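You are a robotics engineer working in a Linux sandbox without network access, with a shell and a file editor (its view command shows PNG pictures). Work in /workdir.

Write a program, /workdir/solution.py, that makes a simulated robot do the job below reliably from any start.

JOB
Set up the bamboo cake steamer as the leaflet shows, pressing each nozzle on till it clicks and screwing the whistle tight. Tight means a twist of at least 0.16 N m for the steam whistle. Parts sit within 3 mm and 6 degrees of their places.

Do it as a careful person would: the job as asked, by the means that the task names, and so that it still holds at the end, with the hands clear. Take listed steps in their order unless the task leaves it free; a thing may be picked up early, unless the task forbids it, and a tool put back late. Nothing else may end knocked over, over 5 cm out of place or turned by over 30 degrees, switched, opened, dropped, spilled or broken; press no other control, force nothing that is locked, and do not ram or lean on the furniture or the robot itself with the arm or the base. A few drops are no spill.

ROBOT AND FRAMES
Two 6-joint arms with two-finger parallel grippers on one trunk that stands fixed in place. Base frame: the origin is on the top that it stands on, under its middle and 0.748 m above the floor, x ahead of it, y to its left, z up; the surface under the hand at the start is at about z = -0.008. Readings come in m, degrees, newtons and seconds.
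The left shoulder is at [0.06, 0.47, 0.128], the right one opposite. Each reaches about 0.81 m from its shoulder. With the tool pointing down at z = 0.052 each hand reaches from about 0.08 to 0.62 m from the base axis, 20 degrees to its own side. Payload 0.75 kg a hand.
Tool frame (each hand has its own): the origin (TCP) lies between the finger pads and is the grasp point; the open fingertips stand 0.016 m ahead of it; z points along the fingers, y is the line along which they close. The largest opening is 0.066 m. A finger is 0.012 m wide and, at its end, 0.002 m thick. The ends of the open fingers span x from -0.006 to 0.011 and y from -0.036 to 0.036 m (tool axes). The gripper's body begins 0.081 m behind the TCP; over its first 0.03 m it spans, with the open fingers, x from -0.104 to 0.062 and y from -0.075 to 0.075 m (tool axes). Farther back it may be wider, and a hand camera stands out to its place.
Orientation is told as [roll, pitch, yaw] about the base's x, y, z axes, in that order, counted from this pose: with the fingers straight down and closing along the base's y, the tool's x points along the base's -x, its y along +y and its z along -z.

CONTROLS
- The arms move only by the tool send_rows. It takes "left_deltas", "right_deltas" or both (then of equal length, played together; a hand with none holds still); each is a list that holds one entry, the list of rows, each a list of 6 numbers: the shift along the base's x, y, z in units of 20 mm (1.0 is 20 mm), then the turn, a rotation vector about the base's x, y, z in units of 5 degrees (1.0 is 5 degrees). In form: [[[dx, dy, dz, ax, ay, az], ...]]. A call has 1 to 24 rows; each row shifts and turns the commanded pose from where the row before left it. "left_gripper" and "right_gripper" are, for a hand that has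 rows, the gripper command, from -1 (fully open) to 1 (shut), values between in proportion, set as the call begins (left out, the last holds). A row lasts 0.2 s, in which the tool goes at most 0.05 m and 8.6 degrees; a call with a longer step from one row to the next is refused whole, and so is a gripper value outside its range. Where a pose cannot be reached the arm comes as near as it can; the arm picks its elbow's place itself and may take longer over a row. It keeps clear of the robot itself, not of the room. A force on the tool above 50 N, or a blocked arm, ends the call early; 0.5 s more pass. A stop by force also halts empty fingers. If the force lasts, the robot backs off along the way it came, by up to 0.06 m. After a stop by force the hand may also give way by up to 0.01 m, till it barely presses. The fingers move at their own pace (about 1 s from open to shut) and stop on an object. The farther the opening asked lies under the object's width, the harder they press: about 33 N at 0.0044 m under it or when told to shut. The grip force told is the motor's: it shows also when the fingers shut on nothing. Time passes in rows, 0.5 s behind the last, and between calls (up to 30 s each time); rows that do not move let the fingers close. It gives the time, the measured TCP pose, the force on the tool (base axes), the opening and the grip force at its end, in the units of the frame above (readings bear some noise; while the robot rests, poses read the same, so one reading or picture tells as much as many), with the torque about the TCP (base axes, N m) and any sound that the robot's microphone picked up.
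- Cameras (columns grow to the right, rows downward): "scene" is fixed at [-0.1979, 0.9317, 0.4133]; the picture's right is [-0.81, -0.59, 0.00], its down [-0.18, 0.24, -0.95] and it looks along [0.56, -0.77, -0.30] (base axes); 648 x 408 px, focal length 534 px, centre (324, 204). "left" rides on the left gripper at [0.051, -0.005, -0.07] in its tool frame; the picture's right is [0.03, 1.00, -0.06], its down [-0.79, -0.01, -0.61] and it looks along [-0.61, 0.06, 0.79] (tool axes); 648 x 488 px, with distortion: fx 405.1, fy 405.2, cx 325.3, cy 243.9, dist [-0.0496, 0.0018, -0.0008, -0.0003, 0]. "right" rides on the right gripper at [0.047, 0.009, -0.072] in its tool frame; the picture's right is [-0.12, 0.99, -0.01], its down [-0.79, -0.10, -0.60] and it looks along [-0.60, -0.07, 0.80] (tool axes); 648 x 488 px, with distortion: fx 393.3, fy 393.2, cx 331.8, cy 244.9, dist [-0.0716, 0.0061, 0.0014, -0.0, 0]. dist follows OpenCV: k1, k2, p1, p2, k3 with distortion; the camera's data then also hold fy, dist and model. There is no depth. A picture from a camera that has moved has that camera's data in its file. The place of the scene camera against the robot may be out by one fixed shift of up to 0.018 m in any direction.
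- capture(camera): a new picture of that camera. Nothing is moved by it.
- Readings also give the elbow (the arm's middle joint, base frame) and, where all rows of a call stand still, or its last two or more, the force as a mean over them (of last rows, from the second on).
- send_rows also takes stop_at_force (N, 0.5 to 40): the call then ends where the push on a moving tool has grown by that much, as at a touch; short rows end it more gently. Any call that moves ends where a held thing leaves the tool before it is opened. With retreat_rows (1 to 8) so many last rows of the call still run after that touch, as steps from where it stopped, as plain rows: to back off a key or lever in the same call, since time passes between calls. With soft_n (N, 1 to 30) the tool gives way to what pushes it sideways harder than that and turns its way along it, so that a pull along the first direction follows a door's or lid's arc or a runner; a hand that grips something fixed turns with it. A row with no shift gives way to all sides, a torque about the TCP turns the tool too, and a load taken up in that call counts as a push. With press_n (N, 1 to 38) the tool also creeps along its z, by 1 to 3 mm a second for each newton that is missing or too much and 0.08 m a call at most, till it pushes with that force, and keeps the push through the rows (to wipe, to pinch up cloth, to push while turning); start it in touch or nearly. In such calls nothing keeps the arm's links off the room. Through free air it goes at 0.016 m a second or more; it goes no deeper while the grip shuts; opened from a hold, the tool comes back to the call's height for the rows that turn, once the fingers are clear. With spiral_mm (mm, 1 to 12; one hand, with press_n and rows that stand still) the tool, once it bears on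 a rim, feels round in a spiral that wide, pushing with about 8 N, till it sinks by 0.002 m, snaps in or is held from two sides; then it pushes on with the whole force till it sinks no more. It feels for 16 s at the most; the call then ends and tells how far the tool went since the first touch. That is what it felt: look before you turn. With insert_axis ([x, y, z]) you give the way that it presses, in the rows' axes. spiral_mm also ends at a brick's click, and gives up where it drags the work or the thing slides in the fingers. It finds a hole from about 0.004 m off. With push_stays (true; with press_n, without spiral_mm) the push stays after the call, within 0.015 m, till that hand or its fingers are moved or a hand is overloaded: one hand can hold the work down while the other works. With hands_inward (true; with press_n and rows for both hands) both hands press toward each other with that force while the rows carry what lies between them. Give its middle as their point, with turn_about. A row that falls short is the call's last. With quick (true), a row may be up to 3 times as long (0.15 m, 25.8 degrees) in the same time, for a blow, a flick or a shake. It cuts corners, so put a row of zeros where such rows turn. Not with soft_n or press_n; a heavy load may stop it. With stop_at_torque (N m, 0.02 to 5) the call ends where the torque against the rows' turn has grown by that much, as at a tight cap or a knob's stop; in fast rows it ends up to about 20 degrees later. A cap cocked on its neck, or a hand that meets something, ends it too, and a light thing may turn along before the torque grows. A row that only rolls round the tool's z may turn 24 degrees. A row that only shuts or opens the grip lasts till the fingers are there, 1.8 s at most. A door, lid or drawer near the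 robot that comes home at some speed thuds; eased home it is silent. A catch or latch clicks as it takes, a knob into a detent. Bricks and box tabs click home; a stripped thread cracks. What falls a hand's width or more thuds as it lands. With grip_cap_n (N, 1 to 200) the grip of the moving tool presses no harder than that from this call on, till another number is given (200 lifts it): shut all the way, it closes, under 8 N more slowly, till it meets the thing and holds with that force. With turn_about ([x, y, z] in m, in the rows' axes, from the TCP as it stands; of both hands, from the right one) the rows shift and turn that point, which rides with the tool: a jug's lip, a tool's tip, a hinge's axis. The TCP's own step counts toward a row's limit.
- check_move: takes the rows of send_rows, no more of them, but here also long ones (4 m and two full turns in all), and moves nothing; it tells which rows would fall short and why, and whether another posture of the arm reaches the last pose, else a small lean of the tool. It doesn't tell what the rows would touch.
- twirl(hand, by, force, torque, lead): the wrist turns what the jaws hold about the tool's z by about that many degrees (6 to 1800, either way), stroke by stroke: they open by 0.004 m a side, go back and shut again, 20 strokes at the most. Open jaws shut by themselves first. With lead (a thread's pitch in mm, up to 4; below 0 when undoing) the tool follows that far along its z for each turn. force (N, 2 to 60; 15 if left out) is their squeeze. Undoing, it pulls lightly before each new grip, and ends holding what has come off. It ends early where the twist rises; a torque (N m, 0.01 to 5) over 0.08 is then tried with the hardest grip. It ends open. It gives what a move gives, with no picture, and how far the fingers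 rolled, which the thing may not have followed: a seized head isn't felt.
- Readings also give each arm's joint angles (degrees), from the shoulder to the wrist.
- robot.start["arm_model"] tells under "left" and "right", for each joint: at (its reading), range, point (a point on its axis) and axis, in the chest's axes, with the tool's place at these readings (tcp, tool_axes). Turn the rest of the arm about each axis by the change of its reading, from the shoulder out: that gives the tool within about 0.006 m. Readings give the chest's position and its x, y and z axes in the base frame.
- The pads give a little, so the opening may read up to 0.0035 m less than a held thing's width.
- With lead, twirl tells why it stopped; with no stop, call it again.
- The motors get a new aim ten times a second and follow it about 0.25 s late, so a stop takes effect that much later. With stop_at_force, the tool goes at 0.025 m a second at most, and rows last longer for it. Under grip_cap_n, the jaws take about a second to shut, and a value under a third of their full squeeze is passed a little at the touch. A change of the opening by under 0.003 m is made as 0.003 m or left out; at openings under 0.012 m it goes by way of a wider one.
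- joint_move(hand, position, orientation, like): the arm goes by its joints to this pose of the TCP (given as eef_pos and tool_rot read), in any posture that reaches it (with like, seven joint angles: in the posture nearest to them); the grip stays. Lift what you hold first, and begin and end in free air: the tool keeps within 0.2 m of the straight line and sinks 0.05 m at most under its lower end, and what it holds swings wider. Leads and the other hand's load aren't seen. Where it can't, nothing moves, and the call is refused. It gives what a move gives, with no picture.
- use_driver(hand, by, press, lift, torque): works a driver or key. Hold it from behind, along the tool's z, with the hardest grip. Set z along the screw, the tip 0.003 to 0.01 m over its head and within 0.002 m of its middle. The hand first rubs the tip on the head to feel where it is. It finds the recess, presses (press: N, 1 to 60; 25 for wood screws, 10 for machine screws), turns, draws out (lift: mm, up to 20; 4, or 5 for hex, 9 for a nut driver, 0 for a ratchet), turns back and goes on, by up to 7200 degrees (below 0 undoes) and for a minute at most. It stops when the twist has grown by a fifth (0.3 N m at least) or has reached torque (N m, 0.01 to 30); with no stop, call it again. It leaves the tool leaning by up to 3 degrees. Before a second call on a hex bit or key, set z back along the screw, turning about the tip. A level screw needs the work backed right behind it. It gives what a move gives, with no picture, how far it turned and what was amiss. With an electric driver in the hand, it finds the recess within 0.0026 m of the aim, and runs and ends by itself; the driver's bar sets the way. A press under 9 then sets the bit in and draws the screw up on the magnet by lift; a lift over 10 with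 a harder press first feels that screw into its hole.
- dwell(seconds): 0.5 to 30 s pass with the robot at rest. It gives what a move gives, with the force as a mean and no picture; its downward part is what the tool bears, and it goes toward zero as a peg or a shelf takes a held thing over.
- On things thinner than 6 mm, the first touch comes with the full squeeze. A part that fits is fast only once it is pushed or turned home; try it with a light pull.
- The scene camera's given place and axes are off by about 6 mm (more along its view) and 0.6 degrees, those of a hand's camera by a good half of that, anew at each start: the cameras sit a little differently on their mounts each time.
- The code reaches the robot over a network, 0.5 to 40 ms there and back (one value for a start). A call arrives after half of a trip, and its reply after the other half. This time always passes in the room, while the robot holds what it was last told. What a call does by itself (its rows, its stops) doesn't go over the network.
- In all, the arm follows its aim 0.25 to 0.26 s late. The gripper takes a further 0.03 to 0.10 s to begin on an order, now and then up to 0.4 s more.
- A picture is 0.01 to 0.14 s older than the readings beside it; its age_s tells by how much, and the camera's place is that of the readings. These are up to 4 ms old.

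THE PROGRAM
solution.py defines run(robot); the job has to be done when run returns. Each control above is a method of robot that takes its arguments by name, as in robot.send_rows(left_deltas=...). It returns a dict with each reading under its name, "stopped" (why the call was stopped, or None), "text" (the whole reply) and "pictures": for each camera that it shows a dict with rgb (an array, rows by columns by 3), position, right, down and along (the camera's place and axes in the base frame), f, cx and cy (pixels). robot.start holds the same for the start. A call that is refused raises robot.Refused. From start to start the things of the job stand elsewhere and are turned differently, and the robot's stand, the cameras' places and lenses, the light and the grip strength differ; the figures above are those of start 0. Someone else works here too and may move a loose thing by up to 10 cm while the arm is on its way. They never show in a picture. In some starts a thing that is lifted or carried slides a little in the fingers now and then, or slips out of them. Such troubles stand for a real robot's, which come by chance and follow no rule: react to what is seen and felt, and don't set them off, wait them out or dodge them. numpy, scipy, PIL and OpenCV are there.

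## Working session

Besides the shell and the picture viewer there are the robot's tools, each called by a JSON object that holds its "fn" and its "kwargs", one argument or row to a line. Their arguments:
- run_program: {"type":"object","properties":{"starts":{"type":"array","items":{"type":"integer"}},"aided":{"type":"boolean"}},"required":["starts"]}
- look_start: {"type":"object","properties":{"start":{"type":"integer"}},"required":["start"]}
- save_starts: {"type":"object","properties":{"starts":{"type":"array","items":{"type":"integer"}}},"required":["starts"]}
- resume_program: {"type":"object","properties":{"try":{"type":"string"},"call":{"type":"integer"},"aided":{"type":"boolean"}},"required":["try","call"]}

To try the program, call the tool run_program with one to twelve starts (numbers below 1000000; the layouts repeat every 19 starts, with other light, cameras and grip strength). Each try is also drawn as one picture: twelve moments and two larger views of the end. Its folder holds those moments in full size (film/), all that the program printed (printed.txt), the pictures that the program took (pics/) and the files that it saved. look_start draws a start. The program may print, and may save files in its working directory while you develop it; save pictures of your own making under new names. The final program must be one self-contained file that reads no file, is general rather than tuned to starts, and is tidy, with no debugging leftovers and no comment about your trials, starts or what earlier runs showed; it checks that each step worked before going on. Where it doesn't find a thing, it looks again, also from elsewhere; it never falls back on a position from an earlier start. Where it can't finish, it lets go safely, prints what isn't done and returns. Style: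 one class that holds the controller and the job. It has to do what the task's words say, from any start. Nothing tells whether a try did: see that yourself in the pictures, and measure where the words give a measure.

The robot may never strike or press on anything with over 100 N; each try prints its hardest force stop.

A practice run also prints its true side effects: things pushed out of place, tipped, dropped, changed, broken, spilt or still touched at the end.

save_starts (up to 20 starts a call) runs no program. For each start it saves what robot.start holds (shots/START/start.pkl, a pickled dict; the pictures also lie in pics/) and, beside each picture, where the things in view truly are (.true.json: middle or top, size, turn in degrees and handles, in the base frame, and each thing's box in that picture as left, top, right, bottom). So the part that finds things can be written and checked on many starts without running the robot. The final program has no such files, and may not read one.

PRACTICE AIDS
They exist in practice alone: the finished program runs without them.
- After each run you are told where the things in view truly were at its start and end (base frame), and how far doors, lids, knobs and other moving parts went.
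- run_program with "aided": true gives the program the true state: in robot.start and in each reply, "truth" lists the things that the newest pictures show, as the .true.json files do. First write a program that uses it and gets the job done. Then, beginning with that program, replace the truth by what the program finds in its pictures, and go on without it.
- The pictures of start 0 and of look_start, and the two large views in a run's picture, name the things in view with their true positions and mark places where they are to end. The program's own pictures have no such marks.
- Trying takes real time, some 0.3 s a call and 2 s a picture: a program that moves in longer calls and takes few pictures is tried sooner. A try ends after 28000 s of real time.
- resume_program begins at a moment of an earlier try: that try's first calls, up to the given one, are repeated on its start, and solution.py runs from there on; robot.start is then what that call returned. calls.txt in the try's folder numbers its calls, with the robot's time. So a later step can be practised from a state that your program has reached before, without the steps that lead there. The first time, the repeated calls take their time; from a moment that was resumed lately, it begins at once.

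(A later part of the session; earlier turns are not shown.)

```bash
cd /workdir && cat src/4_map.py
```

```text
# ------------------------------------------------------------------------------------------ job

ORDER = ("whistle", "nozzle", "tube", "strainer", "lid")
# How far each part's axis leans from upright (degrees) in the ways that it can rest.
USUAL_RESTS = {"whistle": (0, 96), "nozzle": (0,), "tube": (0,), "strainer": (0,), "lid": (0,)}
RESTS = {"whistle": (0, 96), "nozzle": (0, 90, 180), "tube": (0, 90), "strainer": (0, 106), "lid": (0, 128)}
# Where a part can be gripped: height and radius (mm) and how far from its top the hand may come
# (degrees). The first grip is the one by which it is fitted.
GRIPS = {"whistle": [(9, 13.3, 180), (41, 9.1, 110)],
         "nozzle": [(18, 14.35, 60), (6.5, 22.05, 180)],
         "tube": [(55, 19.7, 120)],
         "strainer": [(37, 5, 100), (6.5, 14.2, 180)],
         "lid": [(20, 7.25, 75), (8, 20.65, 180)]}
# How far over its seat a part meets what it is to be put on or into.
ENTRY = {"whistle": 12.5 * MM, "nozzle": 12 * MM, "tube": 11.55 * MM, "strainer": 55.65 * MM, "lid": 7.15 * MM}
EASY_TILT = {"whistle": 8, "nozzle": 22, "tube": 30, "strainer": 30, "lid": 35}      # of the hand, in degrees
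LEG_COST = 1.5          # of setting a part down and taking it again, against awkward poses
STAND_OFF = 0.07        # from where the hand looks at a part
LIFT = 0.04

# The filter's state: for each arm six joint offsets, its base's shift and its camera's turn; then the
# table's height and the things' size factor; then x, y and heading of each thing.
ARM_STATE = {"left": slice(0, 12), "right": slice(12, 24)}
TABLE, SCALE = 24, 25
ARM_DOUBT = np.r_[np.array([1.5, 0.8, 0.8, 3.5, 1.5, 3.5]) * DEG, np.array([5, 5, 2]) * MM, [0.4 * DEG] * 3]
CELL = 0.005
CELLS = np.stack(np.meshgrid(np.arange(-0.3, 0.9, CELL), np.arange(-0.85, 0.85, CELL), indexing="ij"), -1)

# High, drawn-in poses that are safe before anything is known. For the left arm: the azimuth from its
# shoulder, the TCP's distance and height, the hand's further turn and its tilt (degrees, metres).
PARKED = (10, 0.25, 0.26, 0, -10)
SURVEY = [(0, 0.25, 0.31, 0, -20), (25, 0.27, 0.27, 30, -22), (20, 0.30, 0.32, 0, 2), (-5, 0.29, 0.33, 0, 5),
          (-15, 0.30, 0.30, -70, -10), (-25, 0.22, 0.24, 0, -30), (-30, 0.32, 0.34, 0, 5),
          (-45, 0.30, 0.32, 0, -15), (-55, 0.36, 0.34, 0, 5), (-72, 0.38, 0.33, 60, 0),
          (-70, 0.22, 0.25, 0, -30), (-78, 0.33, 0.32, 0, -8), (-105, 0.27, 0.29, 0, -15)]


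class Unfinished(Exception):
    """A step that could not be done."""


class SteamerJob:
    """The controller of both arms and the job that it does."""

    def __init__(self, robot):
        self.robot = robot
        self.reading = robot.start
        self.aim = dict.fromkeys(HANDS)         # commanded joint angles, where known
        self.held = dict.fromkeys(HANDS)
        self.mount, self.palette, self.last_view = {}, {}, {}
        self.state = np.r_[np.zeros(24), -0.008, 1.0]
        self.spread = np.diag(np.r_[ARM_DOUBT, ARM_DOUBT, 8 * MM, 0.05] ** 2)
        self.loose = []
        self.boiler = self.room = None
        self.stacks = [["stud" if station == STUD else "stub"] for station in range(len(STATIONS))]
        self.bare = np.zeros(CELLS.shape[:2], bool)
        self.watched = np.zeros(CELLS.shape[:2])

    # ------------------------------------------------------------------ where things are

    @property
    def table(self):
        return self.state[TABLE]

    @property
    def scale(self):
        return self.state[SCALE]

    def parts(self, kind=None):
        """The loose parts that have been seen well enough, the surest first."""
        sure = [part for part in self.loose if part.credit > 0.5 and kind in (None, part.kind)]
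        return sorted(sure, key=lambda part: -part.credit)

    def lacking(self, kind):
        """The stations that still need a part of this kind."""
        return [station for station, stack in enumerate(self.stacks)
                if kind not in stack and (station == STUD) == (kind == "whistle")]

    def new_thing(self, kind, pose, lean, height):
        slot = len(self.state) + np.arange(3)
        self.state = np.r_[self.state, pose[:2, 3], heading(pose[:3, 1]) - np.pi / 2]
        self.spread = np.pad(self.spread, (0, 3))
        thing = Record(kind=kind, slot=slot, lean=lean, height=height, credit=0.0)
        self.loosen(thing, 0.1)
        return thing

    def loosen(self, thing, distance):
        """Tells the filter that a thing may have moved by about so much."""
        self.spread[thing.slot, thing.slot] += np.square([distance, distance, min(20 * distance, 0.3)])

    def forget(self, thing):
        self.loose = [other for other in self.loose if other is not thing]

    def pose_of(self, thing, state=None):
        state = self.state if state is None else state
        x, y, turn = state[..., thing.slot].T
        place = np.stack([x, y, state[..., TABLE] + state[..., SCALE] * thing.height], -1)
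        return frame(place, about(Z, turn) @ about(Y, thing.lean))

    def seat(self, kind, station):
        return self.pose_of(self.boiler) @ frame(seat_of(kind, station) * self.scale)

    def read_pose(self, hand):
        axes = Rotation.from_euler("xyz", self.reading[hand + "_tool_rot"], degrees=True).as_matrix()
        return frame(self.reading[hand + "_eef_pos"], axes @ FINGERS_DOWN)

    def joints(self, hand):
        return inverse(hand, self.read_pose(hand))

    def opening(self, hand):
        return self.reading[hand + "_gripper_width"]

    def tool(self, hand, joints=None, state=None):
        """Where the tool truly is at these joint readings, or now."""
        errors = (self.state if state is None else state)[..., ARM_STATE[hand]]
        joints = self.joints(hand) if joints is None else joints
        return shifted(forward(hand, joints + errors[..., :6]), errors[..., 6:9])

    def joints_for(self, hand, pose):
        """The joint readings at which the tool truly has this pose."""
        errors = self.state[ARM_STATE[hand]]
        return inverse(hand, shifted(pose, -errors[6:9])) - errors[:6]

    def camera(self, hand, joints, state=None):
        """The camera's pose; its error turns it about the fingertips, whose place in the picture is known."""
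        turn = (self.state if state is None else state)[..., ARM_STATE[hand]][..., 9:]
        error = frame(FINGERTIP * UP, Rotation.from_rotvec(turn).as_matrix()) @ frame(-FINGERTIP * UP)
        return self.tool(hand, joints, state) @ error @ self.mount[hand]

    def to_view(self, view, pose, state=None):
        """A thing's pose as the vision functions take it."""
        state = self.state if state is None else state
        seen = inv(self.camera(view.hand, view.joints, state)) @ pose
        return frame(seen[..., :3, 3] / state[..., SCALE, None], seen[..., :3, :3])

    def from_view(self, view, pose):
        return self.camera(view.hand, view.joints) @ frame(pose[:3, 3] * self.scale, pose[:3, :3])

    def sighting_misfit(self, sighting, thing, state):
        pose = self.to_view(sighting.view, self.pose_of(thing, state), state)
        return twist_between(sighting.pose, pose) @ sighting.equations[:, :6].T - sighting.equations[:, 6]

    def linearised(self, misfit, pairs):
        return slopes(lambda state: np.hstack([misfit(*pair, state) for pair in pairs]), self.state)

    def match(self, misfit, pairs):
        if not pairs:
            return []
        values, slope = self.linearised(misfit, pairs)
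        return jointly_likeliest(pairs, values, slope @ self.spread @ slope.T + np.eye(len(values)))

    def learn(self, misfit, pairs):
        """The iterated Kalman update; pairs that fit the others badly count less."""
        if not pairs:
            return
        prior = self.state
        for repeat in range(3):
            values, slope = self.linearised(misfit, pairs)
            if repeat:
                squares = np.sum(values.reshape(len(pairs), -1) ** 2, 1)
                weights = np.repeat(1 / np.sqrt(1 + squares / 12), len(values) // len(pairs))
                values, slope = values * weights, slope * weights[:, None]
            gain = np.linalg.solve(slope @ self.spread @ slope.T + np.eye(len(values)), slope @ self.spread).T
            self.state = prior - gain @ (values + slope @ (prior - self.state))
        kept = np.eye(len(prior)) - gain @ slope
        self.spread = kept @ self.spread @ kept.T + gain @ gain.T

    # ------------------------------------------------------------------ looking

    def take_picture(self, hand):
        picture = self.robot.capture(camera=hand)["pictures"][hand]
        axes = Rotation.from_matrix(np.array([picture[axis] for axis in ("right", "down", "along")]).T)
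        told_mount = inv(self.read_pose(hand)) @ frame(picture["position"], axes.as_matrix())
        return make_view(picture, hand=hand, joints=self.joints(hand), opening=self.opening(hand),
                         told_mount=told_mount)

    def prepare(self, view):
        self.last_view[view.hand] = view
        hide_fingers(view, self.mount[view.hand])
        classify(view, self.palette[view.hand])
        view.field = edge_field(view, np.clip(0.45 / self.camera(view.hand, view.joints)[2, 3], 1, 3))

    def spot_parts(self, view, rests, level=0.0):
        """All parts that a picture shows resting in one of these ways, at this level over the table."""
        camera = self.camera(view.hand, view.joints)
        into, drop = inv(camera), camera[2, 3] - self.table - level * self.scale
        steps = np.arange(-1, 1, 2.5 * MM / (drop + 0.2)) * (drop + 0.2)
        grid = np.stack(np.meshgrid(steps, steps, [-drop]), -1).reshape(-1, 3) @ camera[:3, :3] / self.scale
        grid = grid[norm(grid[:, :2], axis=1) < 1.2 * grid[:, 2]]
        found = []
        for kind, lean in ((kind, lean * DEG) for kind in rests for lean in rests[kind]):
            middles = grid + resting_height(kind, lean) * into[:3, 2]
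            span = int(RADIUS[kind] * view.focal[0] / (drop + 0.05)) * 2 + 1
            nearby = cv2.blur(view.colours[MATERIAL[kind]] * view.usable, (span, span)) * view.usable
            middles = middles[lookup(nearby, project(view, middles)) > 0.15]
            turns = np.arange(0, 360, 10 if np.sin(lean) > 0.01 else 360) * DEG
            axes = into[:3, :3] @ about(Z, turns) @ about(Y, lean)
            scores = likeness(view, kind, np.repeat(middles, len(axes), 0),
                              np.tile(axes[:, :, 2], (len(middles), 1)), 0.7).reshape(-1, len(axes))
            for _ in range(8):
                if not scores.size or scores.max() < 0.25:
                    break
                where, turn = np.unravel_index(scores.argmax(), scores.shape)
                freedom = freedoms(into, [4 * MM, 4 * MM, 0.04 * drop], [2, 2, 10 * (len(axes) > 1)])
                found.append(fit_part(view, kind, frame(middles[where], axes[turn]), freedom))
                found[-1].lean, found[-1].height = lean, resting_height(kind, lean) + level
                scores[norm(middles - middles[where], axis=1) < RADIUS[kind]] = 0
        return found

    def note_parts(self, view, fits):
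        """Matches good fits with the parts known so far, adds the others, and returns the parts seen."""
        sightings = []
        for fit in sorted(fits, key=lambda fit: -fit.merit * fit.seen ** 0.25):
            aside = [norm(np.cross(other.pose[:3, 3], unit(fit.pose[:3, 3]))) for other in sightings]
            if fit.merit > 0.44 and min(aside, default=1) > 24 * MM:
                fit.equations, fit.place = condensed(fit, 0.02, 5 * DEG), self.from_view(view, fit.pose)
                sightings.append(fit)
        pairs = self.match(self.sighting_misfit, [
            (sighting, part) for sighting, part in product(sightings, self.loose)
            if (part.kind, part.lean, part.height) == (sighting.kind, sighting.lean, sighting.height)
            and norm(self.state[part.slot[:2]] - sighting.place[:2, 3]) < 0.08])
        for sighting in sightings:
            if not any(sighting is matched for matched, _ in pairs):
                self.loose.append(self.new_thing(sighting.kind, sighting.place, sighting.lean, sighting.height))
                pairs.append((sighting, self.loose[-1]))
        self.learn(self.sighting_misfit, pairs)
        for sighting, part in pairs:
            part.credit = min(part.credit + sighting.merit, 2.0)
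        return [part for _, part in pairs]

    def drop_stale_parts(self, view, seen):
        """Forgets parts whose place shows bare table, or another part."""
        for part in [part for part in self.loose if not any(part is other for other in seen)]:
            pose = self.pose_of(part)
            pixels = project(view, carry(self.to_view(view, pose), 0.7 * skin_of(part.kind)))
            gone = np.mean(lookup(view.colours["table"], pixels) * lookup(view.usable, pixels)) > 0.8
            rivals = [other for other in seen if norm(self.pose_of(other)[:2, 3] - pose[:2, 3]) < 22 * MM]
            if gone or any(other.kind == part.kind or other.credit > part.credit for other in rivals):
                self.forget(part)

    def note_table(self, view):
        """Keeps count of where the table has been looked at, and where it was seen bare."""
        points = carry(inv(self.camera(view.hand, view.joints)), np.insert(CELLS, 2, self.table, -1))
        pixels = project(view, points)
        usable = lookup(view.usable, pixels) > 0
        self.bare |= usable & (lookup(cv2.blur(view.colours["table"], (3, 3)), pixels) > 0.7)
        self.watched += usable * ramp(norm(points, axis=-1), 0.65, 0.3)

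    def fit_boiler(self, view, pose, reach):
        into = inv(self.camera(view.hand, view.joints))
        pose = self.to_view(view, pose)
        return fit_pose(view, lambda eye: boiler_edges(self.stacks, eye), pose,
                        freedoms(into, [reach, reach, 2 * MM], [0.3, 0.3, 1.5]),
                        reach * view.focal[0] / max(inv(pose)[2, 3], 0.12))

    def note_boiler(self, view):
        """Updates the boiler's pose; tells whether the picture showed it there."""
        fit = self.fit_boiler(view, self.pose_of(self.boiler), 4 * MM)
        if fit.seen < 60 or fit.quality < 0.4:
            return False
        fit.equations = condensed(fit, 0.004, 0.3 * DEG)
        self.learn(self.sighting_misfit, [(fit, self.boiler)])
        return True

    def find_boiler(self, views):
        """Tries each way in which two of the stubs seen could be two of the boiler's stations."""
        poses = []
        stubs = [self.pose_of(stub)[:3, 3] for stub in self.parts("stub")]
        for (first, second), (a, b) in product(combinations(stubs, 2), permutations(STATIONS * self.scale, 2)):
            if abs(norm(second - first) - abs(b - a)) < 4 * MM:
                poses.append(frame(first, about(Z, heading((second - first) * (b - a)))) @ frame([-a, 0, 0]))
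        if not poses:
            return
        scores = np.zeros(len(poses))
        for view, (number, pose) in product(views, enumerate(poses)):
            pose = self.to_view(view, pose)
            points, tangents = boiler_edges(self.stacks, inv(pose)[:3, 3])
            scores[number] += np.prod(edge_agreement(view, carry(pose, points), tangents @ pose[:3, :3].T))
        self.boiler = self.new_thing("boiler", poses[scores.argmax()], 0.0, BOILER[2])
        if sum(self.note_boiler(view) for view in views) < 2:
            self.boiler = None

    def find_room(self):
        """The table's outline, the wall at its far edge and the leaflet, which makes a notch in that edge."""
        bare = cv2.morphologyEx(self.bare.astype(np.uint8), cv2.MORPH_OPEN, np.ones((4, 4)), anchor=(1, 1))
        _, labels, stats, _ = cv2.connectedComponentsWithStats(bare)
        cells = CELLS[(bare > 0) & (stats[labels, cv2.CC_STAT_AREA] * CELL ** 2 > 0.04)]
        turn = ((cv2.minAreaRect(cells.astype(np.float32))[2] + 45) % 90 - 45) * DEG
        depth, across = (cells @ about(Z, turn)[:2, :2]).T
        strips = np.arange(across.min(), across.max(), CELL)
        ends = np.array([depth[abs(across - strip) <= CELL / 2].max(initial=-1, where=depth[abs(across - strip) <= CELL / 2] < depth.max() - 0.07) for strip in strips])
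        covered = np.r_[False, ends < depth.max() - 0.12, False]
        runs = np.flatnonzero(np.diff(covered)).reshape(-1, 2)
        if not len(runs):
            return
        first, last = runs[np.argmax(np.diff(runs))]
        self.room = Record(axes=about(Z, turn), low=np.array([depth.min(), across.min()]),
                           high=np.array([depth.max(), across.max()]), leaflet_width=(last - first + 1) * CELL,
                           leaflet_front=np.array([np.percentile(ends[first:last], 70), strips[first:last].mean()]))

    def survey(self):
        """Calibrates each arm on the parts that it sees, joins the two arms' maps and finds the boiler."""
        views, maps = [], []
        for hand in HANDS:
            self.travel(hand, self.survey_pose(hand, *PARKED), opening=FULL_OPENING)
        for hand in HANDS:
            own = []
            for entry in SURVEY:
                self.move(hand, [self.joints_for(hand, self.survey_pose(hand, *entry))], rest=1)
                own.append(self.take_picture(hand))
            self.travel(hand, self.survey_pose(hand, *PARKED))
            self.mount[hand] = np.median([find_mount(view, own[0].told_mount) for view in own[::2]], 0)
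            self.palette[hand] = learn_palette(own)
            views += own
        for hand in HANDS:
            self.loose = []
            for view in views:
                if view.hand == hand:
                    self.prepare(view)
                    self.note_parts(view, self.spot_parts(view, USUAL_RESTS)
                                    + self.spot_parts(view, {"stub": (0,)}, BOILER[2]))
            maps.append(self.parts())
        twins = [(a, b) for a, b in product(*maps) if a.kind == b.kind]
        self.learn(twin_misfit, self.match(twin_misfit, twins))
        self.loose = maps[0] + maps[1]
        self.find_boiler(views)
        self.loose = []
        for view in views:
            self.note_table(view)
        self.find_room()
        for view in views:
            self.note_surroundings(view, USUAL_RESTS)

    def note_surroundings(self, view, rests):
        """Notes the parts on the table, leaving out what the boiler and the leaflet cover."""
        into, usable = inv(self.camera(view.hand, view.joints)), view.usable.copy()
        box = np.array(list(product(np.linspace(-1, 1, 12), np.linspace(-1, 1, 4), (-1, 0))))
        hide(view, carry(into @ self.pose_of(self.boiler), box * BOILER * self.scale))
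        for station, stack in enumerate(self.stacks):
            for kind in stack:
                hide(view, carry(self.to_view(view, self.seat(kind, station)), skin_of(kind)))
        seen = self.note_parts(view, self.spot_parts(view, rests))
        self.drop_stale_parts(view, seen)
        view.usable = usable
        return seen

    @staticmethod
    def survey_pose(hand, azimuth, distance, height, turn, tilt):
        place = SHOULDER[hand] * [1, 1, 0] + about(Z, SIDE[hand] * azimuth * DEG) @ [distance, 0, height]
        return frame(place, pointing(SIDE[hand] * (azimuth + turn) * DEG, tilt * DEG))
```

```bash
cd /workdir && cat src/5_motion.py src/6_plan.py src/7_job.py
```

```text
    # ------------------------------------------------------------------ keeping clear

    def free_space(self, points, skip=None):
        """Distance from points to all that stands on or by the table but skip, a part or a station's stack."""
        gaps = [from_rod(points, a, b) - radius for a, b, radius in zip(MAST, MAST[1:], (0.04, 0.03, 0.03))]
        gaps += [outside(abs(points - [0.01, 0.47 * side, 0]) - [0.16, 0.105, 0.02]) for side in (1, -1)]
        cylinders = [(MAST[0], 0.056, 0.035)] + [(SHOULDER[hand] * [1, 1, 0], 0.085, 0.17) for hand in HANDS]
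        if self.room:
            room, width = self.room, self.room.leaflet_width
            local = points @ room.axes - [*room.leaflet_front, self.table]
            face = unit(np.array([-LEAFLET_RIDGE[1], 0, LEAFLET_RIDGE[0]]))
            gaps.append(room.high[0] - points @ room.axes[:, 0])
            gaps.append(np.maximum.reduce([local @ face, abs(local[..., 1]) - width / 2,
                                           local[..., 2] - LEAFLET_RIDGE[1] * width]) - 5 * MM)
        if self.boiler:
            half = BOILER * [1, 1, 0.5] * self.scale
            gaps.append(outside(abs(carry(inv(self.pose_of(self.boiler)), points) + half * UP) - half))
            cylinders += [(self.seat(kind, station)[:3, 3], RADIUS[kind] * self.scale, HEIGHT[kind] * self.scale / 2)
                          for station, stack in enumerate(self.stacks) if stack is not skip for kind in stack]
        for part in self.parts():
            if part is not skip:
                pose, radius, half = self.pose_of(part), RADIUS[part.kind], HEIGHT[part.kind] / 2
                gaps.append(from_cylinder(carry(inv(pose), points), radius * self.scale, half * self.scale))
        return np.minimum.reduce(gaps + [from_cylinder(points - middle, *size) for middle, *size in cylinders])

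    def from_arm(self, hand, points):
        tool, elbow = self.tool(hand), elbow_of(hand, self.joints(hand))
        links = [SHOULDER[hand], elbow, tool[:3, 3] - WRIST_TO_TCP * tool[:3, 2], tool[:3, 3]]
        return np.minimum.reduce([from_rod(points, a, b) - radius
                                  for a, b, radius in zip(links, links[1:], (0.07, 0.07, 0.12))])

    def clearance(self, hand, joints, opening, skip=None, load=None):
        """For many sets of joint angles, the least gap that the arm and its load leave.

        The fingertips, whose place is known best, may come nearer to things than the rest.
        """
        finger = FINGER_BALLS + [0, opening / 2, 0, 0]
        balls = np.vstack([finger, finger * [1, -1, 1, 1], BODY_BALLS])
        balls[:, 3] += 0.06 * (FINGERTIP - balls[:, 2]) - 5 * MM
        if load:
            skin = carry(load.grasp, skin_of(load.kind)[::7] * self.scale)
            balls = np.vstack([balls, np.insert(skin, 3, 5 * MM, 1)])
        tools = self.tool(hand, joints)
        wrists = tools[:, :3, 3] - WRIST_TO_TCP * tools[:, :3, 2]
        forearm = np.linspace(elbow_of(hand, joints), wrists, 5, endpoint=False, axis=1)
        points = np.concatenate([carry(tools, balls[:, :3]), forearm], 1)
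        radii = np.r_[balls[:, 3], [0.045] * 5]
        over_table = points[..., 2] - self.table + 12 * MM * (radii < 4 * MM)
        gaps = [self.free_space(points, skip), self.from_arm(HANDS[hand == "left"], points), over_table]
        return np.min(np.minimum.reduce(gaps) - radii, 1)

    def route(self, hand, goal):
        """Joint angles to pass through on a short way to the goal that keeps well clear of things."""
        start, opening, load = self.joints(hand), self.opening(hand), self.held[hand]
        opening = opening if load else FULL_OPENING
        nodes = [start, goal]
        for joints in (start, goal, (start + goal) / 2):
            pose = self.tool(hand, joints)
            inward = unit((SHOULDER[hand] - pose[:3, 3]) * [1, 1, 0])
            for rise, back in ((0.04, 0), (0.04, 0.04), (0.1, 0.02), (0.1, 0.1), (0.03, 0.15), (0.2, 0.1)):
                nodes.append(self.joints_for(hand, shifted(pose, rise * UP + back * inward)))
            nodes.append(np.array([joints[0], -20 * DEG, 100 * DEG, 0, 105 * DEG, joints[5]]))
        nodes = np.array(nodes[:2] + [node for node in nodes[2:] if joint_room(node) > 0])
        ends = self.clearance(hand, nodes[:2], opening, load=load)
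        lengths = norm((nodes[:, None] - nodes) * JOINT_WEIGHT, axis=-1) + 0.05
        checked = set()
        while True:
            came_from = dijkstra(lengths, indices=1, return_predecessors=True)[1]
            way = [0]
            while way[-1] != 1:
                way.append(came_from[way[-1]])
            fresh = [leg for leg in zip(way, way[1:]) if leg not in checked]
            if not fresh:
                break
            for a, b in fresh:
                steps = np.linspace(nodes[a], nodes[b], int(norm((nodes[a] - nodes[b]) * JOINT_WEIGHT) / 0.012) + 2)
                away = norm((steps[:, None] - nodes[:2]) * JOINT_WEIGHT, axis=-1)
                wanted = np.minimum(np.min(ends - 2 * MM + 0.15 * away, 1), 0.03)
                gaps = self.clearance(hand, steps, opening, load=load)
                lengths[a, b] += 50 * np.max(wanted - gaps, initial=0) + 100 * np.any(gaps < np.minimum(wanted, 4 * MM))
                lengths[b, a] = lengths[a, b]
                checked |= {(a, b), (b, a)}
        if lengths[way[:-1], way[1:]].max() > 100:
            raise Unfinished("there is no clear way for the %s arm" % hand)
        return nodes[way[1:]]

    # ------------------------------------------------------------------ moving

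    def command(self, control, **arguments):
        self.reading = getattr(self.robot, control)(**arguments)
        return self.reading

    def send(self, hand, aims, opening=None, rest=0, pace=1.0, **options):
        """Leads the command through these joint angles; returns why the arm was stopped, if it was."""
        path = [self.joints(hand) if self.aim[hand] is None else self.aim[hand]]
        for aim in aims:
            fine = forward(hand, np.linspace(path[-1], aim, 21))
            twists = twist_between(fine[:-1], fine[1:]) * 20
            rows = max(norm(twists[:, :3], axis=1).max() / 0.045, norm(twists[:, 3:], axis=1).max() / (8 * DEG))
            path.extend(np.linspace(path[-1], aim, int(rows / pace) + 2)[1:])
        poses = forward(hand, np.array(path + path[-1:] * rest))
        rows = twist_between(poses[:-1], poses[1:]) / np.repeat([20 * MM, 5 * DEG], 3)
        if opening is not None:
            options[hand + "_gripper"] = float(np.clip(1 - 2 * opening / FULL_OPENING, -1, 1))
        known = self.aim[hand] is not None and "press_n" not in options
        for first in range(0, len(rows), 24):
            self.command("send_rows", **{hand + "_deltas": [rows[first:first + 24].round(6).tolist()]}, **options)
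            if self.reading["stopped"]:
                break
        self.aim[hand] = path[-1] if known and not self.reading["stopped"] else None
        return self.reading["stopped"]

    def regain_aim(self, hand):
        """After a stop or a pressing call the commanded pose isn't known: sets it anew, in free air."""
        joints = self.joints(hand)
        self.aim[hand] = joints + friction(hand, joints)[0]
        pose = forward(hand, self.aim[hand])
        angles = Rotation.from_matrix(pose[:3, :3] @ FINGERS_DOWN).as_euler("xyz", degrees=True)
        self.command("joint_move", hand=hand, position=pose[:3, 3].tolist(), orientation=angles.tolist(),
                     like=list(self.reading[hand + "_joint angles"]))

    def move(self, hand, goals, **options):
        """Goes through these joint readings, with the command leading by what gravity and friction take."""
        joints, aims = self.joints(hand), []
        sag = friction(hand, joints)[0]
        lead = -sag if self.aim[hand] is None else self.aim[hand] - joints - sag
        for goal in goals:
            sag, band = friction(hand, goal)
            if self.aim[hand] is not None:
                way = np.sign(goal - joints)
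                needed = way * np.where(abs(goal - joints) > 3 * DEG, band, np.maximum(way * lead, 0.7 * band))
                lead = np.where(abs(goal - joints) > 0.06 * DEG, needed, lead)
            aims.append(goal + sag + lead)
            joints = goal
        return self.send(hand, aims, **options)

    def travel(self, hand, pose, **options):
        """Goes to a pose through free air."""
        if self.aim[hand] is None:
            self.regain_aim(hand)
        return self.move(hand, self.route(hand, self.joints_for(hand, pose)), rest=1, **options)

    def glide(self, hand, pose, **options):
        """Goes to a pose nearby, slowly and in a straight line."""
        start = self.tool(hand)
        twist = twist_between(start, pose)
        shares = np.linspace(0, 1, int(max(norm(twist[:3]) / 0.015, norm(twist[3:]) / (7.5 * DEG))) + 2)[1:]
        return self.move(hand, self.joints_for(hand, nudged(start, shares[:, None] * twist)), **options)

    def settle(self, hand, pose, sideways, upright, tries=4, point=PAD):
        """Glides to a pose and corrects till this point of the tool misses by less than so much."""
        for _ in range(tries):
            stopped = self.glide(hand, pose)
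            miss = (carry(pose, point) - carry(self.tool(hand), point))[0]
            if stopped or (norm(miss[:2]) < sideways and abs(miss[2]) < upright):
                break
        return miss

    def set_grip(self, hand, opening):
        self.send(hand, [], opening=opening, rest=1)

    def withdraw(self, hand, opening):
        """Lets go and draws the hand back along its fingers."""
        self.set_grip(hand, opening)
        self.held[hand] = None
        self.glide(hand, self.tool(hand) @ frame(-STAND_OFF * UP), rest=1)

    # ------------------------------------------------------------------ planning

    def grasps(self, kind):
        """The ways to hold a part: each grip at each pitch, with the part's pose in the tool frame."""
        grasps = []
        for number, (level, radius, most_pitch) in enumerate(GRIPS[kind]):
            for pitch in np.arange(-most_pitch, most_pitch + 1, 5) * DEG:
                pose = frame(PAD, about(Y, pitch) @ FINGERS_DOWN) @ frame((HEIGHT[kind] / 2 - level * MM) * self.scale * UP)
                width = 2 * radius * MM * self.scale
                grasps.append(Record(kind=kind, grasp=pose, width=width, for_fitting=number == 0,
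                                     opening=min(width + 16 * MM, FULL_OPENING)))
        return grasps

    def reach(self, hand, place, grasps, skip=None, easy_tilt=40):
        """For each grasp the cost and the tool pose of the best way to hold a part at this place."""
        rolls = frame(axes=about(Z, np.arange(0, 360, 15) * DEG))
        tools = place @ rolls @ inv(np.array([grasp.grasp for grasp in grasps]))[:, None]
        costs = np.full(tools.shape[:2], np.inf)
        tilts = np.arccos(np.clip(-tools[..., 2, 2], -1, 1)) / DEG
        possible = (tilts < 65) & (abs(tools[..., 2, 1]) < 0.15)
        possible[possible] = joint_room(self.joints_for(hand, tools[possible])) > 0
        if possible.any():
            poses = tools[possible]
            joints = self.joints_for(hand, np.array(
                [poses @ frame(-share * STAND_OFF * UP) for share in (0, 0.5, 1)] + [shifted(poses, LIFT * UP)]))
            opening = max(grasp.opening for grasp in grasps)
            gap = self.clearance(hand, joints.reshape(-1, 6), opening, skip).reshape(4, -1).min(0)
            room = joint_room(joints).min(0)
            cost = ((tilts[possible] / easy_tilt) ** 2 + 2 * ramp(gap, 18 * MM, 5 * MM) ** 2
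                    + ramp(room, 20 * DEG, 0) ** 2 + 0.1 * joints[0, :, 3] ** 2 + 0.05 * joints[0, :, 5] ** 2)
            costs[possible] = np.where((gap > 5 * MM) & (room > 0), cost, np.inf)
        return costs.min(1), tools[np.arange(len(grasps)), costs.argmin(1)]

    def free_spots(self, part):
        """Roomy places on the table, chiefly where both arms reach."""
        cells = CELLS[::3, ::3][self.bare[::3, ::3]]
        local = cells @ self.room.axes[:2, :2]
        cells = cells[np.all((local > self.room.low + 0.07) & (local < self.room.high - 0.07), 1)]
        room = self.free_space(np.insert(cells, 2, self.table + 0.015, 1), part)
        distance = np.max([norm(cells - SHOULDER[hand][:2], axis=1) for hand in HANDS], 0)
        merit = np.where(room > 0.04, np.minimum(room, 0.11) - 0.3 * np.maximum(distance, 0.55), -np.inf)
        spots = []
        while len(spots) < 14 and merit.max() > -np.inf:
            spots.append(cells[merit.argmax()])
            merit[norm(cells - spots[-1], axis=1) < 0.06 + 0.005 * len(spots)] = -np.inf
        return spots

    def plan(self, part, station):
        """The first leg of the cheapest way from a part's place to its station, if need be by the table."""
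        kind, grasps = part.kind, self.grasps(part.kind)

        def stop(place, lean, **how):
            costs, tools = zip(*[self.reach(hand, place, grasps, **how) for hand in HANDS])
            return Record(place=place, lean=lean, costs=np.array(costs), tools=np.array(tools))

        stops = [stop(self.pose_of(part), part.lean, skip=part),
                 stop(self.seat(kind, station) @ frame(ENTRY[kind] * self.scale * UP * (kind == "strainer")), 0.0,
                      skip=self.stacks[station], easy_tilt=EASY_TILT[kind])]
        stops[1].costs[:, [not grasp.for_fitting for grasp in grasps]] = np.inf
        if np.min(stops[0].costs + stops[1].costs) > LEG_COST:
            for spot, lean in product(self.free_spots(part), np.array(RESTS[kind][:2 if part.lean else 1]) * DEG):
                middle = [*spot, self.table + resting_height(kind, lean) * self.scale]
                stops += [stop(frame(middle, about(Z, turn * DEG) @ about(Y, lean)), lean, skip=part)
                          for turn in range(0, 360, 45 if lean else 360)]
        costs = np.array([stop.costs.ravel() for stop in stops])
        places = np.array([stop.place[:3, 3] for stop in stops])
        legs = np.min(costs[:, None] + costs, -1) + LEG_COST + 0.5 * norm(places[:, None] - places, axis=-1)
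        after = dijkstra(legs, indices=1, return_predecessors=True)[1][0]
        if after < 0:
            return None
        arm, number = np.unravel_index(np.argmin(costs[0] + costs[after]), stops[0].costs.shape)
        return Record(hand=HANDS[arm], hold=grasps[number], pick=stops[0].tools[arm, number],
                      by_way_of=stops[after] if after > 1 else None)

    # ------------------------------------------------------------------ handling

    def look(self, hand, rests=USUAL_RESTS):
        """Takes a picture and notes all that it shows."""
        view = self.take_picture(hand)
        self.prepare(view)
        drift = np.arange(ARM_STATE[hand].start, ARM_STATE[hand].start + 6)
        self.spread[drift, drift] += (0.04 * DEG) ** 2
        if self.held[hand]:
            view.load_seen = self.note_load(view, self.held[hand])
        view.boiler_seen = self.note_boiler(view)
        view.parts = self.note_surroundings(view, rests)
        self.note_table(view)
        return view

    def note_load(self, view, load):
        """Measures how the part sits in the fingers; tells whether it was seen there."""
        tool = self.tool(view.hand, view.joints)
        slips = np.array(list(product(np.arange(-9, 9.1, 1.5) * MM, [0], np.arange(-9, 15.1, 1.5) * MM,
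                                      [0], np.arange(-20, 21, 4) * DEG, [0])))
        poses = self.to_view(view, tool @ nudged(frame(PAD), slips) @ frame(-PAD) @ load.grasp)
        field, view.field = view.field, edge_field(view, 3.5)
        scores = likeness(view, load.kind, poses[:, :3, 3], poses[:, :3, 2], 0.2)
        best = np.argmax(scores - 2 * norm(slips[:, :3], axis=1) - 0.2 * abs(slips[:, 4]))
        fit = fit_part(view, load.kind, poses[best],
                       freedoms(self.to_view(view, tool), [2 * MM, 0.7 * MM, 2 * MM], [0.7, 3, 0.7]))
        view.field = field
        hide(view, carry(fit.pose, 1.08 * skin_of(load.kind)))
        if fit.merit > 0.35:
            load.grasp = inv(tool) @ self.from_view(view, fit.pose)
        return fit.merit > 0.35

    def park(self, hand):
        pose = self.survey_pose(hand, *PARKED)
        if norm(self.tool(hand)[:3, 3] - pose[:3, 3]) > 0.05:
            self.travel(hand, pose)

    def pick(self, part, leg):
        """Looks at the part from close by and takes it; tells whether it is in the hand."""
        hand, hold, planned = leg.hand, leg.hold, self.pose_of(part)
        self.park(HANDS[hand == "left"])
        self.travel(hand, leg.pick @ frame(-STAND_OFF * UP), opening=max(hold.opening, 0.05))
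        self.loosen(part, 3 * MM)
        if not any(part is seen for seen in self.look(hand).parts):
            part.credit -= 0.8
            return False
        place = self.pose_of(part)
        if np.sin(part.lean) < 0.01:
            place[:3, :3] = planned[:3, :3]
        pose = place @ inv(planned) @ leg.pick
        self.glide(hand, pose @ frame(-0.025 * UP), opening=hold.opening)
        self.settle(hand, pose, 1.2 * MM, 1.5 * MM)
        self.set_grip(hand, 0)
        if not -4.5 * MM < self.opening(hand) - hold.width < 2 * MM:
            self.withdraw(hand, hold.opening)
            self.loosen(part, 0.01)
            return False
        self.forget(part)
        hold.grasp = shifted(hold.grasp, ((inv(self.tool(hand)) @ pose @ hold.grasp) - hold.grasp)[:3, 3] * [1, 0, 1])
        self.held[hand] = hold
        self.glide(hand, shifted(self.tool(hand), LIFT * UP), rest=1)
        return True

    def tool_for(self, hand, place, near):
        """The tool pose, close to a given one, that has the held part at this place and along its axis."""
        load = near @ self.held[hand].grasp
        turn = Rotation.align_vectors(place[:3, 2], load[:3, 2])[0].as_matrix()
        return frame(place[:3, 3], turn @ load[:3, :3]) @ inv(self.held[hand].grasp)

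    def bring(self, hand, place, skip=None):
        """Carries the held part to over a place and looks at both; returns the tool pose that puts it there."""
        costs, tools = self.reach(hand, place, [self.held[hand]], skip)
        self.travel(hand, shifted(tools[0], LIFT * UP))
        view = self.look(hand)
        return self.tool_for(hand, place, tools[0])

    def put_down(self, hand, place, lean):
        hold = self.held[hand]
        pose = self.bring(hand, place)
        self.glide(hand, shifted(pose, 8 * MM * UP))
        self.glide(hand, shifted(pose, -2 * MM * UP))
        self.withdraw(hand, hold.opening)
        self.loose.append(self.new_thing(hold.kind, place, lean, resting_height(hold.kind, lean)))
        self.look(hand)
```

```bash
cd /workdir/my && for f in ed.py build.sh mk.py devhead.py hooks.py m2.py m3.py dv.py fr3.py prof.py; do echo "=== $f"; cat $f; done; ls ../runs
```

```text
=== ed.py
import glob
def _find(a):
    fs=[f for f in sorted(glob.glob('/workdir/src/*.py')) if a in open(f).read()]
    assert len(fs)==1 and open(fs[0]).read().count(a)==1,('match',a[:70],fs)
    return fs[0],open(fs[0]).read()
def rep(a,b):
    f,s=_find(a);open(f,'w').write(s.replace(a,b))
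def fn(name,new,method=False):
    """replace a whole function or method"""
    ind='    ' if method else '';a='\n'+ind+'def '+name+'(';f,s=_find(a);i=s.index(a)+1;L=s[i:].split('\n');k=1
    while k<len(L) and (L[k].strip()=='' or L[k].startswith(ind+'    ')): k+=1
    if new.strip():
        while L[k-1].strip()=='': k-=1
        s=s[:i]+new.strip('\n')+'\n'+'\n'.join(L[k:])
    else: s=s[:i]+'\n'.join(L[k:])
    open(f,'w').write(s)
def me(name,new): fn(name,new,True)
=== build.sh
cd /workdir; cat src/[0-9]*.py > my/sol.py
=== mk.py
"""mk.py main_file [run_dir call] -> solution.py with dev wrapper"""
import sys,glob,pickle,base64
s=''.join(open(f).read() for f in sorted(glob.glob('/workdir/src/[0-9]*.py')));open('/workdir/my/sol.py','w').write(s)
if sys.argv[1]!='final':
    s+=open('/workdir/my/devhead.py').read()+open('/workdir/my/hooks.py').read()+open(sys.argv[1]).read()
    if len(sys.argv)>2:
        S=pickle.load(open(sys.argv[2]+'/snaps.pkl','rb'));n=int(sys.argv[3]);k=[k for k in S if isinstance(k,tuple) and k[1]==n] or [n]
        s+='\nRESUME=(%d,%r)\n'%(n,base64.b64encode(S[k[0]]))
compile(s,'s','exec');open('/workdir/solution.py','w').write(s)
=== devhead.py

# ---- dev wrapper
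import pickle as _pk, time as _tm, traceback as _tb, base64 as _b64, zlib as _zl, sys as _sys
np.set_printoptions(suppress=True,linewidth=200,precision=1)
class Logged:
    def __init__(s,robot):
        s.r=robot;s.start=robot.start;s.Refused=robot.Refused;s.log=[('start',{},s.strip(robot.start),None)];s.job=None;s.n0=0;s.snaps={}
    def strip(s,r):
        r=dict(r);r['pictures']={c:{k:v for k,v in p.items() if k!='rgb'} for c,p in r.get('pictures',{}).items()};return r
    def __getattr__(s,n):
        def call(**k):
            if n=='capture': s.snap()
            r=getattr(s.r,n)(**k);f=_sys._getframe(1);st=[]
            while f and f.f_code.co_name!='run': st.append(f.f_code.co_name);f=f.f_back
            s.log.append((n,k,s.strip(r),dict(aim=dict(s.job.aim),stack=[x for x in st[::-1] if x not in('command','w','main')],state=s.job.state[:26].copy())));return r
        return call
    def n(s): return s.n0+len(s.log)-1
    def snap(s,tag=None):
        d={k:v for k,v in s.job.__dict__.items() if k not in('robot','reading','last_view')}
        d['watched']=d['watched'].astype(np.float16)
        d['last_view']={h:Record(**{k:getattr(v,k) for k in('usable','focal','centre','lens','opening','hand','joints')}) for h,v in s.job.last_view.items()}
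        s.snaps[s.n() if tag is None else (tag,s.n())]=_zl.compress(_pk.dumps(d),1)
_LOG=open('dev.txt','w');_R=None
def note(*a): print('[%d]'%_R.n(),*a,file=_LOG,flush=True)
def run(robot):
    global _R
    R=_R=Logged(robot);J=R.job=SteamerJob(R);t=_tm.process_time()
    if RESUME:
        R.n0=RESUME[0];J.__dict__.update(_pk.loads(_zl.decompress(_b64.b64decode(RESUME[1]))));J.watched=J.watched.astype(float)
    try: main(J)
    except Exception: print(_tb.format_exc()[-900:])
    R.snap('end');print('calls',R.n(),'cpu %.0f'%(_tm.process_time()-t))
    _pk.dump(R.log,open('log.pkl','wb'));_pk.dump(R.snaps,open('snaps.pkl','wb'))
RESUME=None
=== hooks.py
def hook(name,after):
    f=getattr(SteamerJob,name)
    def w(J,*a,**k):
        pre=after(J,*a,**k);next(pre);r=f(J,*a,**k)
        try: pre.send(r)
        except StopIteration: pass
        return r
    setattr(SteamerJob,name,w)
def _settle(J,h,pose,*a,**k):
    n=_R.n();r=yield;note('settle',_R.n()-n,r*1000,'rot',twist_between(J.tool(h),pose)[3:]/DEG)
def _plan(J,part,st):
    _R.snap('plan');t=_tm.time();r=yield
    note('PLAN',part.kind,J.state[part.slot]*[1000,1000,1/DEG],round(part.lean/DEG),'st',st,r and (r.hand,'tilt %.0f'%(np.arccos(-r.pick[2,2].clip(-1,1))/DEG),r.by_way_of and (r.by_way_of.place[:2,3]*1000,round(r.by_way_of.lean/DEG))),'%.1fs'%(_tm.time()-t))
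def _load(J,v,load):
    g=load.grasp;r=yield;note('load',r,'merit %.2f'%_fits[-1].merit,twist_between(g,inv(J.tool(v.hand,v.joints))@J.from_view(v,_fits[-1].pose))/np.repeat([MM,DEG],3),'w %.1f/%.1f'%(v.opening*1000,load.width*1000))
def _look(J,h,*a,**k):
    b=J.state[J.boiler.slot];v=yield;note('look',h[0],'boiler',v.boiler_seen,(J.state[J.boiler.slot]-b)*[1000,1000,1/DEG],' '.join(p.kind[:3] for p in v.parts),[len(J.parts(k)) for k in ORDER])
def _cmd(J,c,**k):
    r=yield
    if r['stopped']: note('STOPPED',r['stopped'])
_fits=[];_fp=fit_part
def fit_part(*a):
    _fits[:]=[_fp(*a)];return _fits[-1]
for _n,_f in(('settle',_settle),('plan',_plan),('note_load',_load),('look',_look),('command',_cmd)): hook(_n,_f)
def txt(J):
    t=[l for l in J.reading['text'].split('\n') if not l.startswith(('left_','right_','chest','time_s','truth'))];note('TEXT',' | '.join(t)[:700])
=== m2.py
def fetch(J,kind,st):
    for _ in range(5):
        part=min(J.parts(kind),key=lambda p:norm(J.pose_of(p)[:3,3]-J.seat(kind,st)[:3,3]));leg=J.plan(part,st)
        if not J.pick(part,leg): note('pick failed');continue
        J.look(leg.hand)
        if leg.by_way_of: J.put_down(leg.hand,leg.by_way_of.place,leg.by_way_of.lean)
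        else: return leg.hand
def main(J):
    J.survey()
    h=fetch(J,'whistle',4)
    e=lambda:shifted(J.seat('whistle',4),ENTRY['whistle']*J.scale*UP)
    pose=J.bring(h,e(),J.stacks[4]);pose=J.tool_for(h,e(),pose)
    J.glide(h,shifted(pose,.015*UP));J.settle(h,shifted(pose,.004*UP),.5*MM,2*MM)
    J.look(h)
=== m3.py
def main(J):
    h='right';e=lambda:shifted(J.seat('whistle',4),ENTRY['whistle']*J.scale*UP)
    J.look(h);pose=J.tool_for(h,e(),J.tool(h));note(carry(pose,PAD)*1000)
    for z in(0,-4,-7,-9,-11): J.glide(h,shifted(pose,z*MM*UP),rest=2)
    J.look(h)
    c=e()[:3,3]
    def spin(p,a): return frame(c,about(Z,a*DEG))@frame(-c)@p
    for k in range(1,6):
        p=spin(pose,-30*k);p[2,3]=J.tool(h)[2,3]-.0002;J.glide(h,p,stop_at_torque=.2)
    J.look(h);J.set_grip(h,.036);J.look(h)
    p=spin(pose,0);p[2,3]=J.tool(h)[2,3];p[:2,3]=c[:2];J.settle(h,p,.7*MM,2*MM)
    J.command('twirl',hand=h,by=360,force=15,lead=1.5);txt(J);J.look(h)
    J.command('twirl',hand=h,by=1080,force=15,lead=1.5);txt(J);J.look(h)
    J.command('twirl',hand=h,by=720,force=15,lead=1.5,torque=.22);txt(J);J.look(h)
=== dv.py
import sys,pickle,glob,zlib,os;sys.path.insert(0,'/workdir/my')
from sol import *
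from mont import mont
np.set_printoptions(suppress=True,linewidth=220,precision=1)
class Run:
    def __init__(s,name):
        s.d=sorted(glob.glob('/workdir/runs/'+name+('' if 'start' in name else '*')))[0];s.log=pickle.load(open(s.d+'/log.pkl','rb'))
        s.n0=len(open(s.d+'/calls.txt').readlines())-len(s.log)+1
        fs=sorted(glob.glob(s.d+'/pics/*.png'),key=lambda f:int(f.split('/')[-1].split('_')[0]));cs=[i+s.n0 for i,l in enumerate(s.log) if l[0]=='capture']
        s.files=dict(zip(cs[::-1],fs[::-1]));s.snaps=None
    def __getitem__(s,n): return s.log[n-s.n0]
    def reading(s,n):
        while 'left_eef_pos' not in s[n][2]: n-=1
        return s[n][2]
    def job(s,n):
        """the job as it stood just before capture n; its robot gives that picture"""
        s.snaps=s.snaps or pickle.load(open(s.d+'/snaps.pkl','rb'));h=s[n][1]['camera']
        J=SteamerJob(Record(start=s.reading(n),capture=lambda camera:dict(pictures={h:dict(s[n][2]['pictures'][h],rgb=cv2.imread(s.files[n])[:,:,::-1])})))
        d=pickle.loads(zlib.decompress(s.snaps[n-1]));J.__dict__.update(d);J.watched=J.watched.astype(float);return J,h
def label(im,t): im=im.copy();cv2.putText(im,str(t),(5,30),0,1,(0,255,255),2);return im
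def dots(im,v,P,col=(255,255,0),r=1):
    for u in project(v,P):
        if abs(u).max()<2000: cv2.circle(im,tuple(np.round(u).astype(int)),r,col,-1)
if __name__=='__main__':
    R=Run(sys.argv[2])
    if sys.argv[1]=='p': mont([label(cv2.imread(R.files[int(n)]),n) for n in sys.argv[5:]],int(sys.argv[3]),int(sys.argv[4]))
    if sys.argv[1]=='o':
        ims=[]
        for n in map(int,sys.argv[5:]):
            J,h=R.job(n);v=J.look(h);im=label(cv2.imread(R.files[n]),n);P=J.to_view(v,J.pose_of(J.boiler));dots(im,v,carry(P,boiler_edges(J.stacks,inv(P)[:3,3])[0]),(255,0,255))
            for k,P in [(p.kind,J.pose_of(p)) for p in J.parts()]+([(J.held[h].kind,J.tool(h)@J.held[h].grasp)] if J.held[h] else []):
                P=J.to_view(v,P);dots(im,v,carry(P,round_edges(k,inv(P)[:3,3])[0]))
            ims.append(im)
        mont(ims,int(sys.argv[3]),int(sys.argv[4]))
    if sys.argv[1]=='t':
        J=SteamerJob(Record(start=None))
        for i in range(max(int(sys.argv[3]),R.n0+1),min(int(sys.argv[4])+1,R.n0+len(R.log))):
            n,k,r,d=R[i]
            if n=='capture': print(i,'capture');continue
            h=k.get('hand') or ('left' if 'left_deltas' in k else 'right');J.reading=r;J.state=d['state'];T=J.tool(h)
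            aim=R[i+1][3]['aim'][h] if i+1<R.n0+len(R.log) else None
            print(i,'/'.join([x for x in d['stack'] if x not in('move','send','glide')][-2:]),h[0],carry(T,PAD)[0]*1000,'y%.0f'%(heading(T[:3,1])/DEG-90),'F',np.array(r[h+'_contact_force']).round().astype(int),'T',r[h+'_torque'][2],'w%.1f'%(J.opening(h)*1000),int(r[h+'_finger_force']),('lead %s'%((aim-J.joints(h))/DEG).round(1) if aim is not None and 'l' in sys.argv[5:] else ''),{a:b for a,b in r.items() if not a.startswith(('left','right','chest','time_s','text','pictures','truth')) and b} or '')
=== fr3.py
import sys;sys.path.insert(0,'my')
from dv import *
def data(names):
    D=[]
    for nm in names:
        R=Run(nm);J=SteamerJob(Record(start=None))
        for i in range(R.n0+2,R.n0+len(R.log)-1):
            n,k,r,d=R[i]
            if n!='send_rows' or len([x for x in k if 'deltas' not in x and 'gripper' not in x]): continue
            h='left' if 'left_deltas' in k else 'right';a0,a1=d['aim'][h],R[i+1][3]['aim'][h]
            if a0 is None or a1 is None or a0 is a1 or np.allclose(a0,a1) or norm(r[h+'_contact_force'][2])>5.5: continue
            J.reading=R.reading(i-1);q0=J.joints(h);J.reading=r;q1=J.joints(h);D.append((nm+h,h,q0,q1,a0,a1))
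    return D
def scatter(x,y,c,xl,yl,t):
    im=np.full((300,480,3),255,np.uint8);f=lambda a,b:(int((a-xl[0])/(xl[1]-xl[0])*480),int((yl[1]-b)/(yl[1]-yl[0])*300))
    for b in np.arange(-4,4,.5): cv2.line(im,f(xl[0],b),f(xl[1],b),(220,220,220));cv2.putText(im,'%.1f'%b,f(xl[0],b),0,.35,(0,0,0))
    for a in(-10,-1,0,1,10): cv2.line(im,f(np.arcsinh(a*3),yl[0]),f(np.arcsinh(a*3),yl[1]),(200,200,200))
    for a,b,k in zip(x,y,c): cv2.circle(im,f(a,b),2,[(255,0,0),(0,0,255),(0,160,0),(0,0,0),(200,0,200),(0,160,220)][k%6],-1)
    cv2.putText(im,t,(200,14),0,.5,(0,0,0));return im
if __name__=='__main__':
    D=data(sys.argv[1:]);ks=sorted({d[0] for d in D});c=[ks.index(d[0]) for d in D]
    dq=np.array([d[3]-d[2] for d in D])/DEG;L=np.array([d[5]-d[3]-friction(d[1],d[3])[0] for d in D])/DEG
    mont([scatter(np.arcsinh(dq[:,j]*3),L[:,j],c,(-6.5,6.5),(-2,2) if j==1 else (-1.2,1.2),'j%d'%j) for j in range(6)],3,480)
=== prof.py
import sys,glob;sys.path.insert(0,'my')
from t2 import *
def setV(kind,V):
    SECTIONS[kind]=[(round(float(r),2),round(float(z),2),p[2],p[3]) for (r,z),p in zip(V,SECTIONS[kind])];appearance.cache_clear()
def refine(kind,obs,fixed,its=8,prior=20,free=np.diag([.0007]*3+[.02]*3)):
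    poses=[P for v,P in obs]
    for it in range(its):
        C=corners_of(kind);n=len(C);H=np.eye(2*n)*prior;b=np.zeros(2*n);Q=[]
        for k,(v,P0) in enumerate(obs):
            keep={}
            def model(eye):
                keep['P'],T=round_edges(kind,eye);return keep['P'],T
            f=fit_pose(v,model,P0,free,4);poses[k]=f.pose;Q.append(f.quality)
            P=keep['P'];rz=np.c_[norm(P[:,:2],axis=1),P[:,2]];D=np.roll(C,-1,0)-C
            t=np.clip(((rz[:,None]-C)*D).sum(-1)/(D*D).sum(-1),0,1);i=norm(rz[:,None]-C-t[...,None]*D,axis=-1).argmin(1);a=np.arange(len(P));t=t[a,i]
            g=f.rows[:,:3]@f.pose[:3,:3];g=np.c_[(g[:,:2]*unit(P[:,:2])).sum(1),g[:,2]]*MM
            Jg=np.zeros((len(P),n,2));Jg[a,i]+=g*(1-t)[:,None];Jg[a,(i+1)%n]+=g*t[:,None]
            V=np.array([p[:2] for p in SECTIONS[kind]],float);fr=(V!=0)&(V!=fixed);Jg=(Jg*fr).reshape(len(P),-1)
            Jl=f.rows[:,:6]@free;M=np.eye(len(P))-Jl@inv(Jl.T@Jl+np.eye(6))@Jl.T
            H+=Jg.T@M@Jg;b+=Jg.T@f.rows[:,6]
        setV(kind,V+np.clip(1.5*np.linalg.solve(H,b),-.6,.6).reshape(-1,2))
        if it in(0,its-1): print('q %.2f'%np.mean(Q),end=' ')
    print(kind,[p[:2] for p in SECTIONS[kind]])
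    return poses
def tile(v,P,pts,size=400):
    uv=project(v,carry(P,pts));c=(uv.max(0)+uv.min(0))/2;k=size/2/(np.abs(uv-c).max()*1.15)
    im=cv2.warpAffine(v.rgb[:,:,::-1].astype(np.uint8),np.array([[k,0,size/2-c[0]*k],[0,k,size/2-c[1]*k]]),(size,size),flags=cv2.INTER_CUBIC)
    for u in(uv-c)*k+size/2: cv2.circle(im,tuple(np.round(u).astype(int)),1,(255,255,0),-1)
    return im
if __name__=='__main__':
    SECTIONS['whistle']=[(4.7,0,1,''),(13,0,1,'brass'),(13,16.8,1,''),(6.5,20.5,1,'brass'),(6.5,30,1,''),(3,30.1,0,''),(3,33.4,0,''),(8.4,33.5,1,'brass'),(8.4,51,0,'brass'),(7,56,0,'brass'),(4,59.3,0,'brass'),(0,60.5,0,''),(0,14,0,''),(3.4,14,0,''),(3.4,1.3,1,'')]
    O=pickle.load(open('my/wh.pkl','rb'))[:50];obs=[]
    for d,f,v,P,pal,_ in O: v.rgb=v.rgb.astype(np.float32);obs.append((v,P))
    ps=refine('whistle',obs,60.5,its=12,free=np.diag([.0015]*3+[.04]*3))
    ims=[tile(v,P,round_edges('whistle',inv(P)[:3,3])[0]) for (v,_),P in list(zip(obs,ps))[:20:5]]
    del O,obs
    for kind in('nozzle','tube','strainer','lid','stub'):
        O=[]
        for f in glob.glob('my/cal_*.pkl'):
            J,V,T=pickle.load(open(f,'rb'));s=max([t for t in T if 'boiler' in t['name']][0]['size'])/.33
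            for th in J.loose:
                if th.kind==kind and th.credit>1.9:
                    for v in V:
                        P=J.to_view(v,J.pose_of(th))
                        if any(S.kind==kind and norm(np.cross(S.pose[:3,3],unit(P[:3,3])))<.002 and S.quality>.5 for S in v.S): P[:3,3]*=J.scale/s;O.append((norm(P[:3,3]),v,P))
            O=sorted(O,key=lambda o:o[0])[:60]
        for d,v,P in O: v.rgb=v.rgb.astype(np.float32)
        obs=[o[1:] for o in O];ps=refine(kind,obs,round(HEIGHT[kind]*1000,1))
        if kind!='stub': ims+=[tile(v,P,round_edges(kind,inv(P)[:3,3])[0]) for (v,_),P in list(zip(obs,ps))[3:4]]
    mont(ims,4,400)
    for f in glob.glob('my/cal_*.pkl')[:8]:
        J,V,T=pickle.load(open(f,'rb'));s=max([t for t in T if 'boiler' in t['name']][0]['size'])/.33
        for t in T:
            if 'whis' in t['name'] or 'leaf' in t['name']: print(f,round(s,3),t,round(J.table,4))
002_start3
003_start3
004_start1
004_start12
004_start4
004_start8
005_start1
006_start1
007_start100
007_start101
007_start102
007_start104
007_start109
007_start110
007_start112
007_start95
007_start96
007_start97
007_start98
007_start99
008_start112
009_start100
010_start100
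011_start100
```

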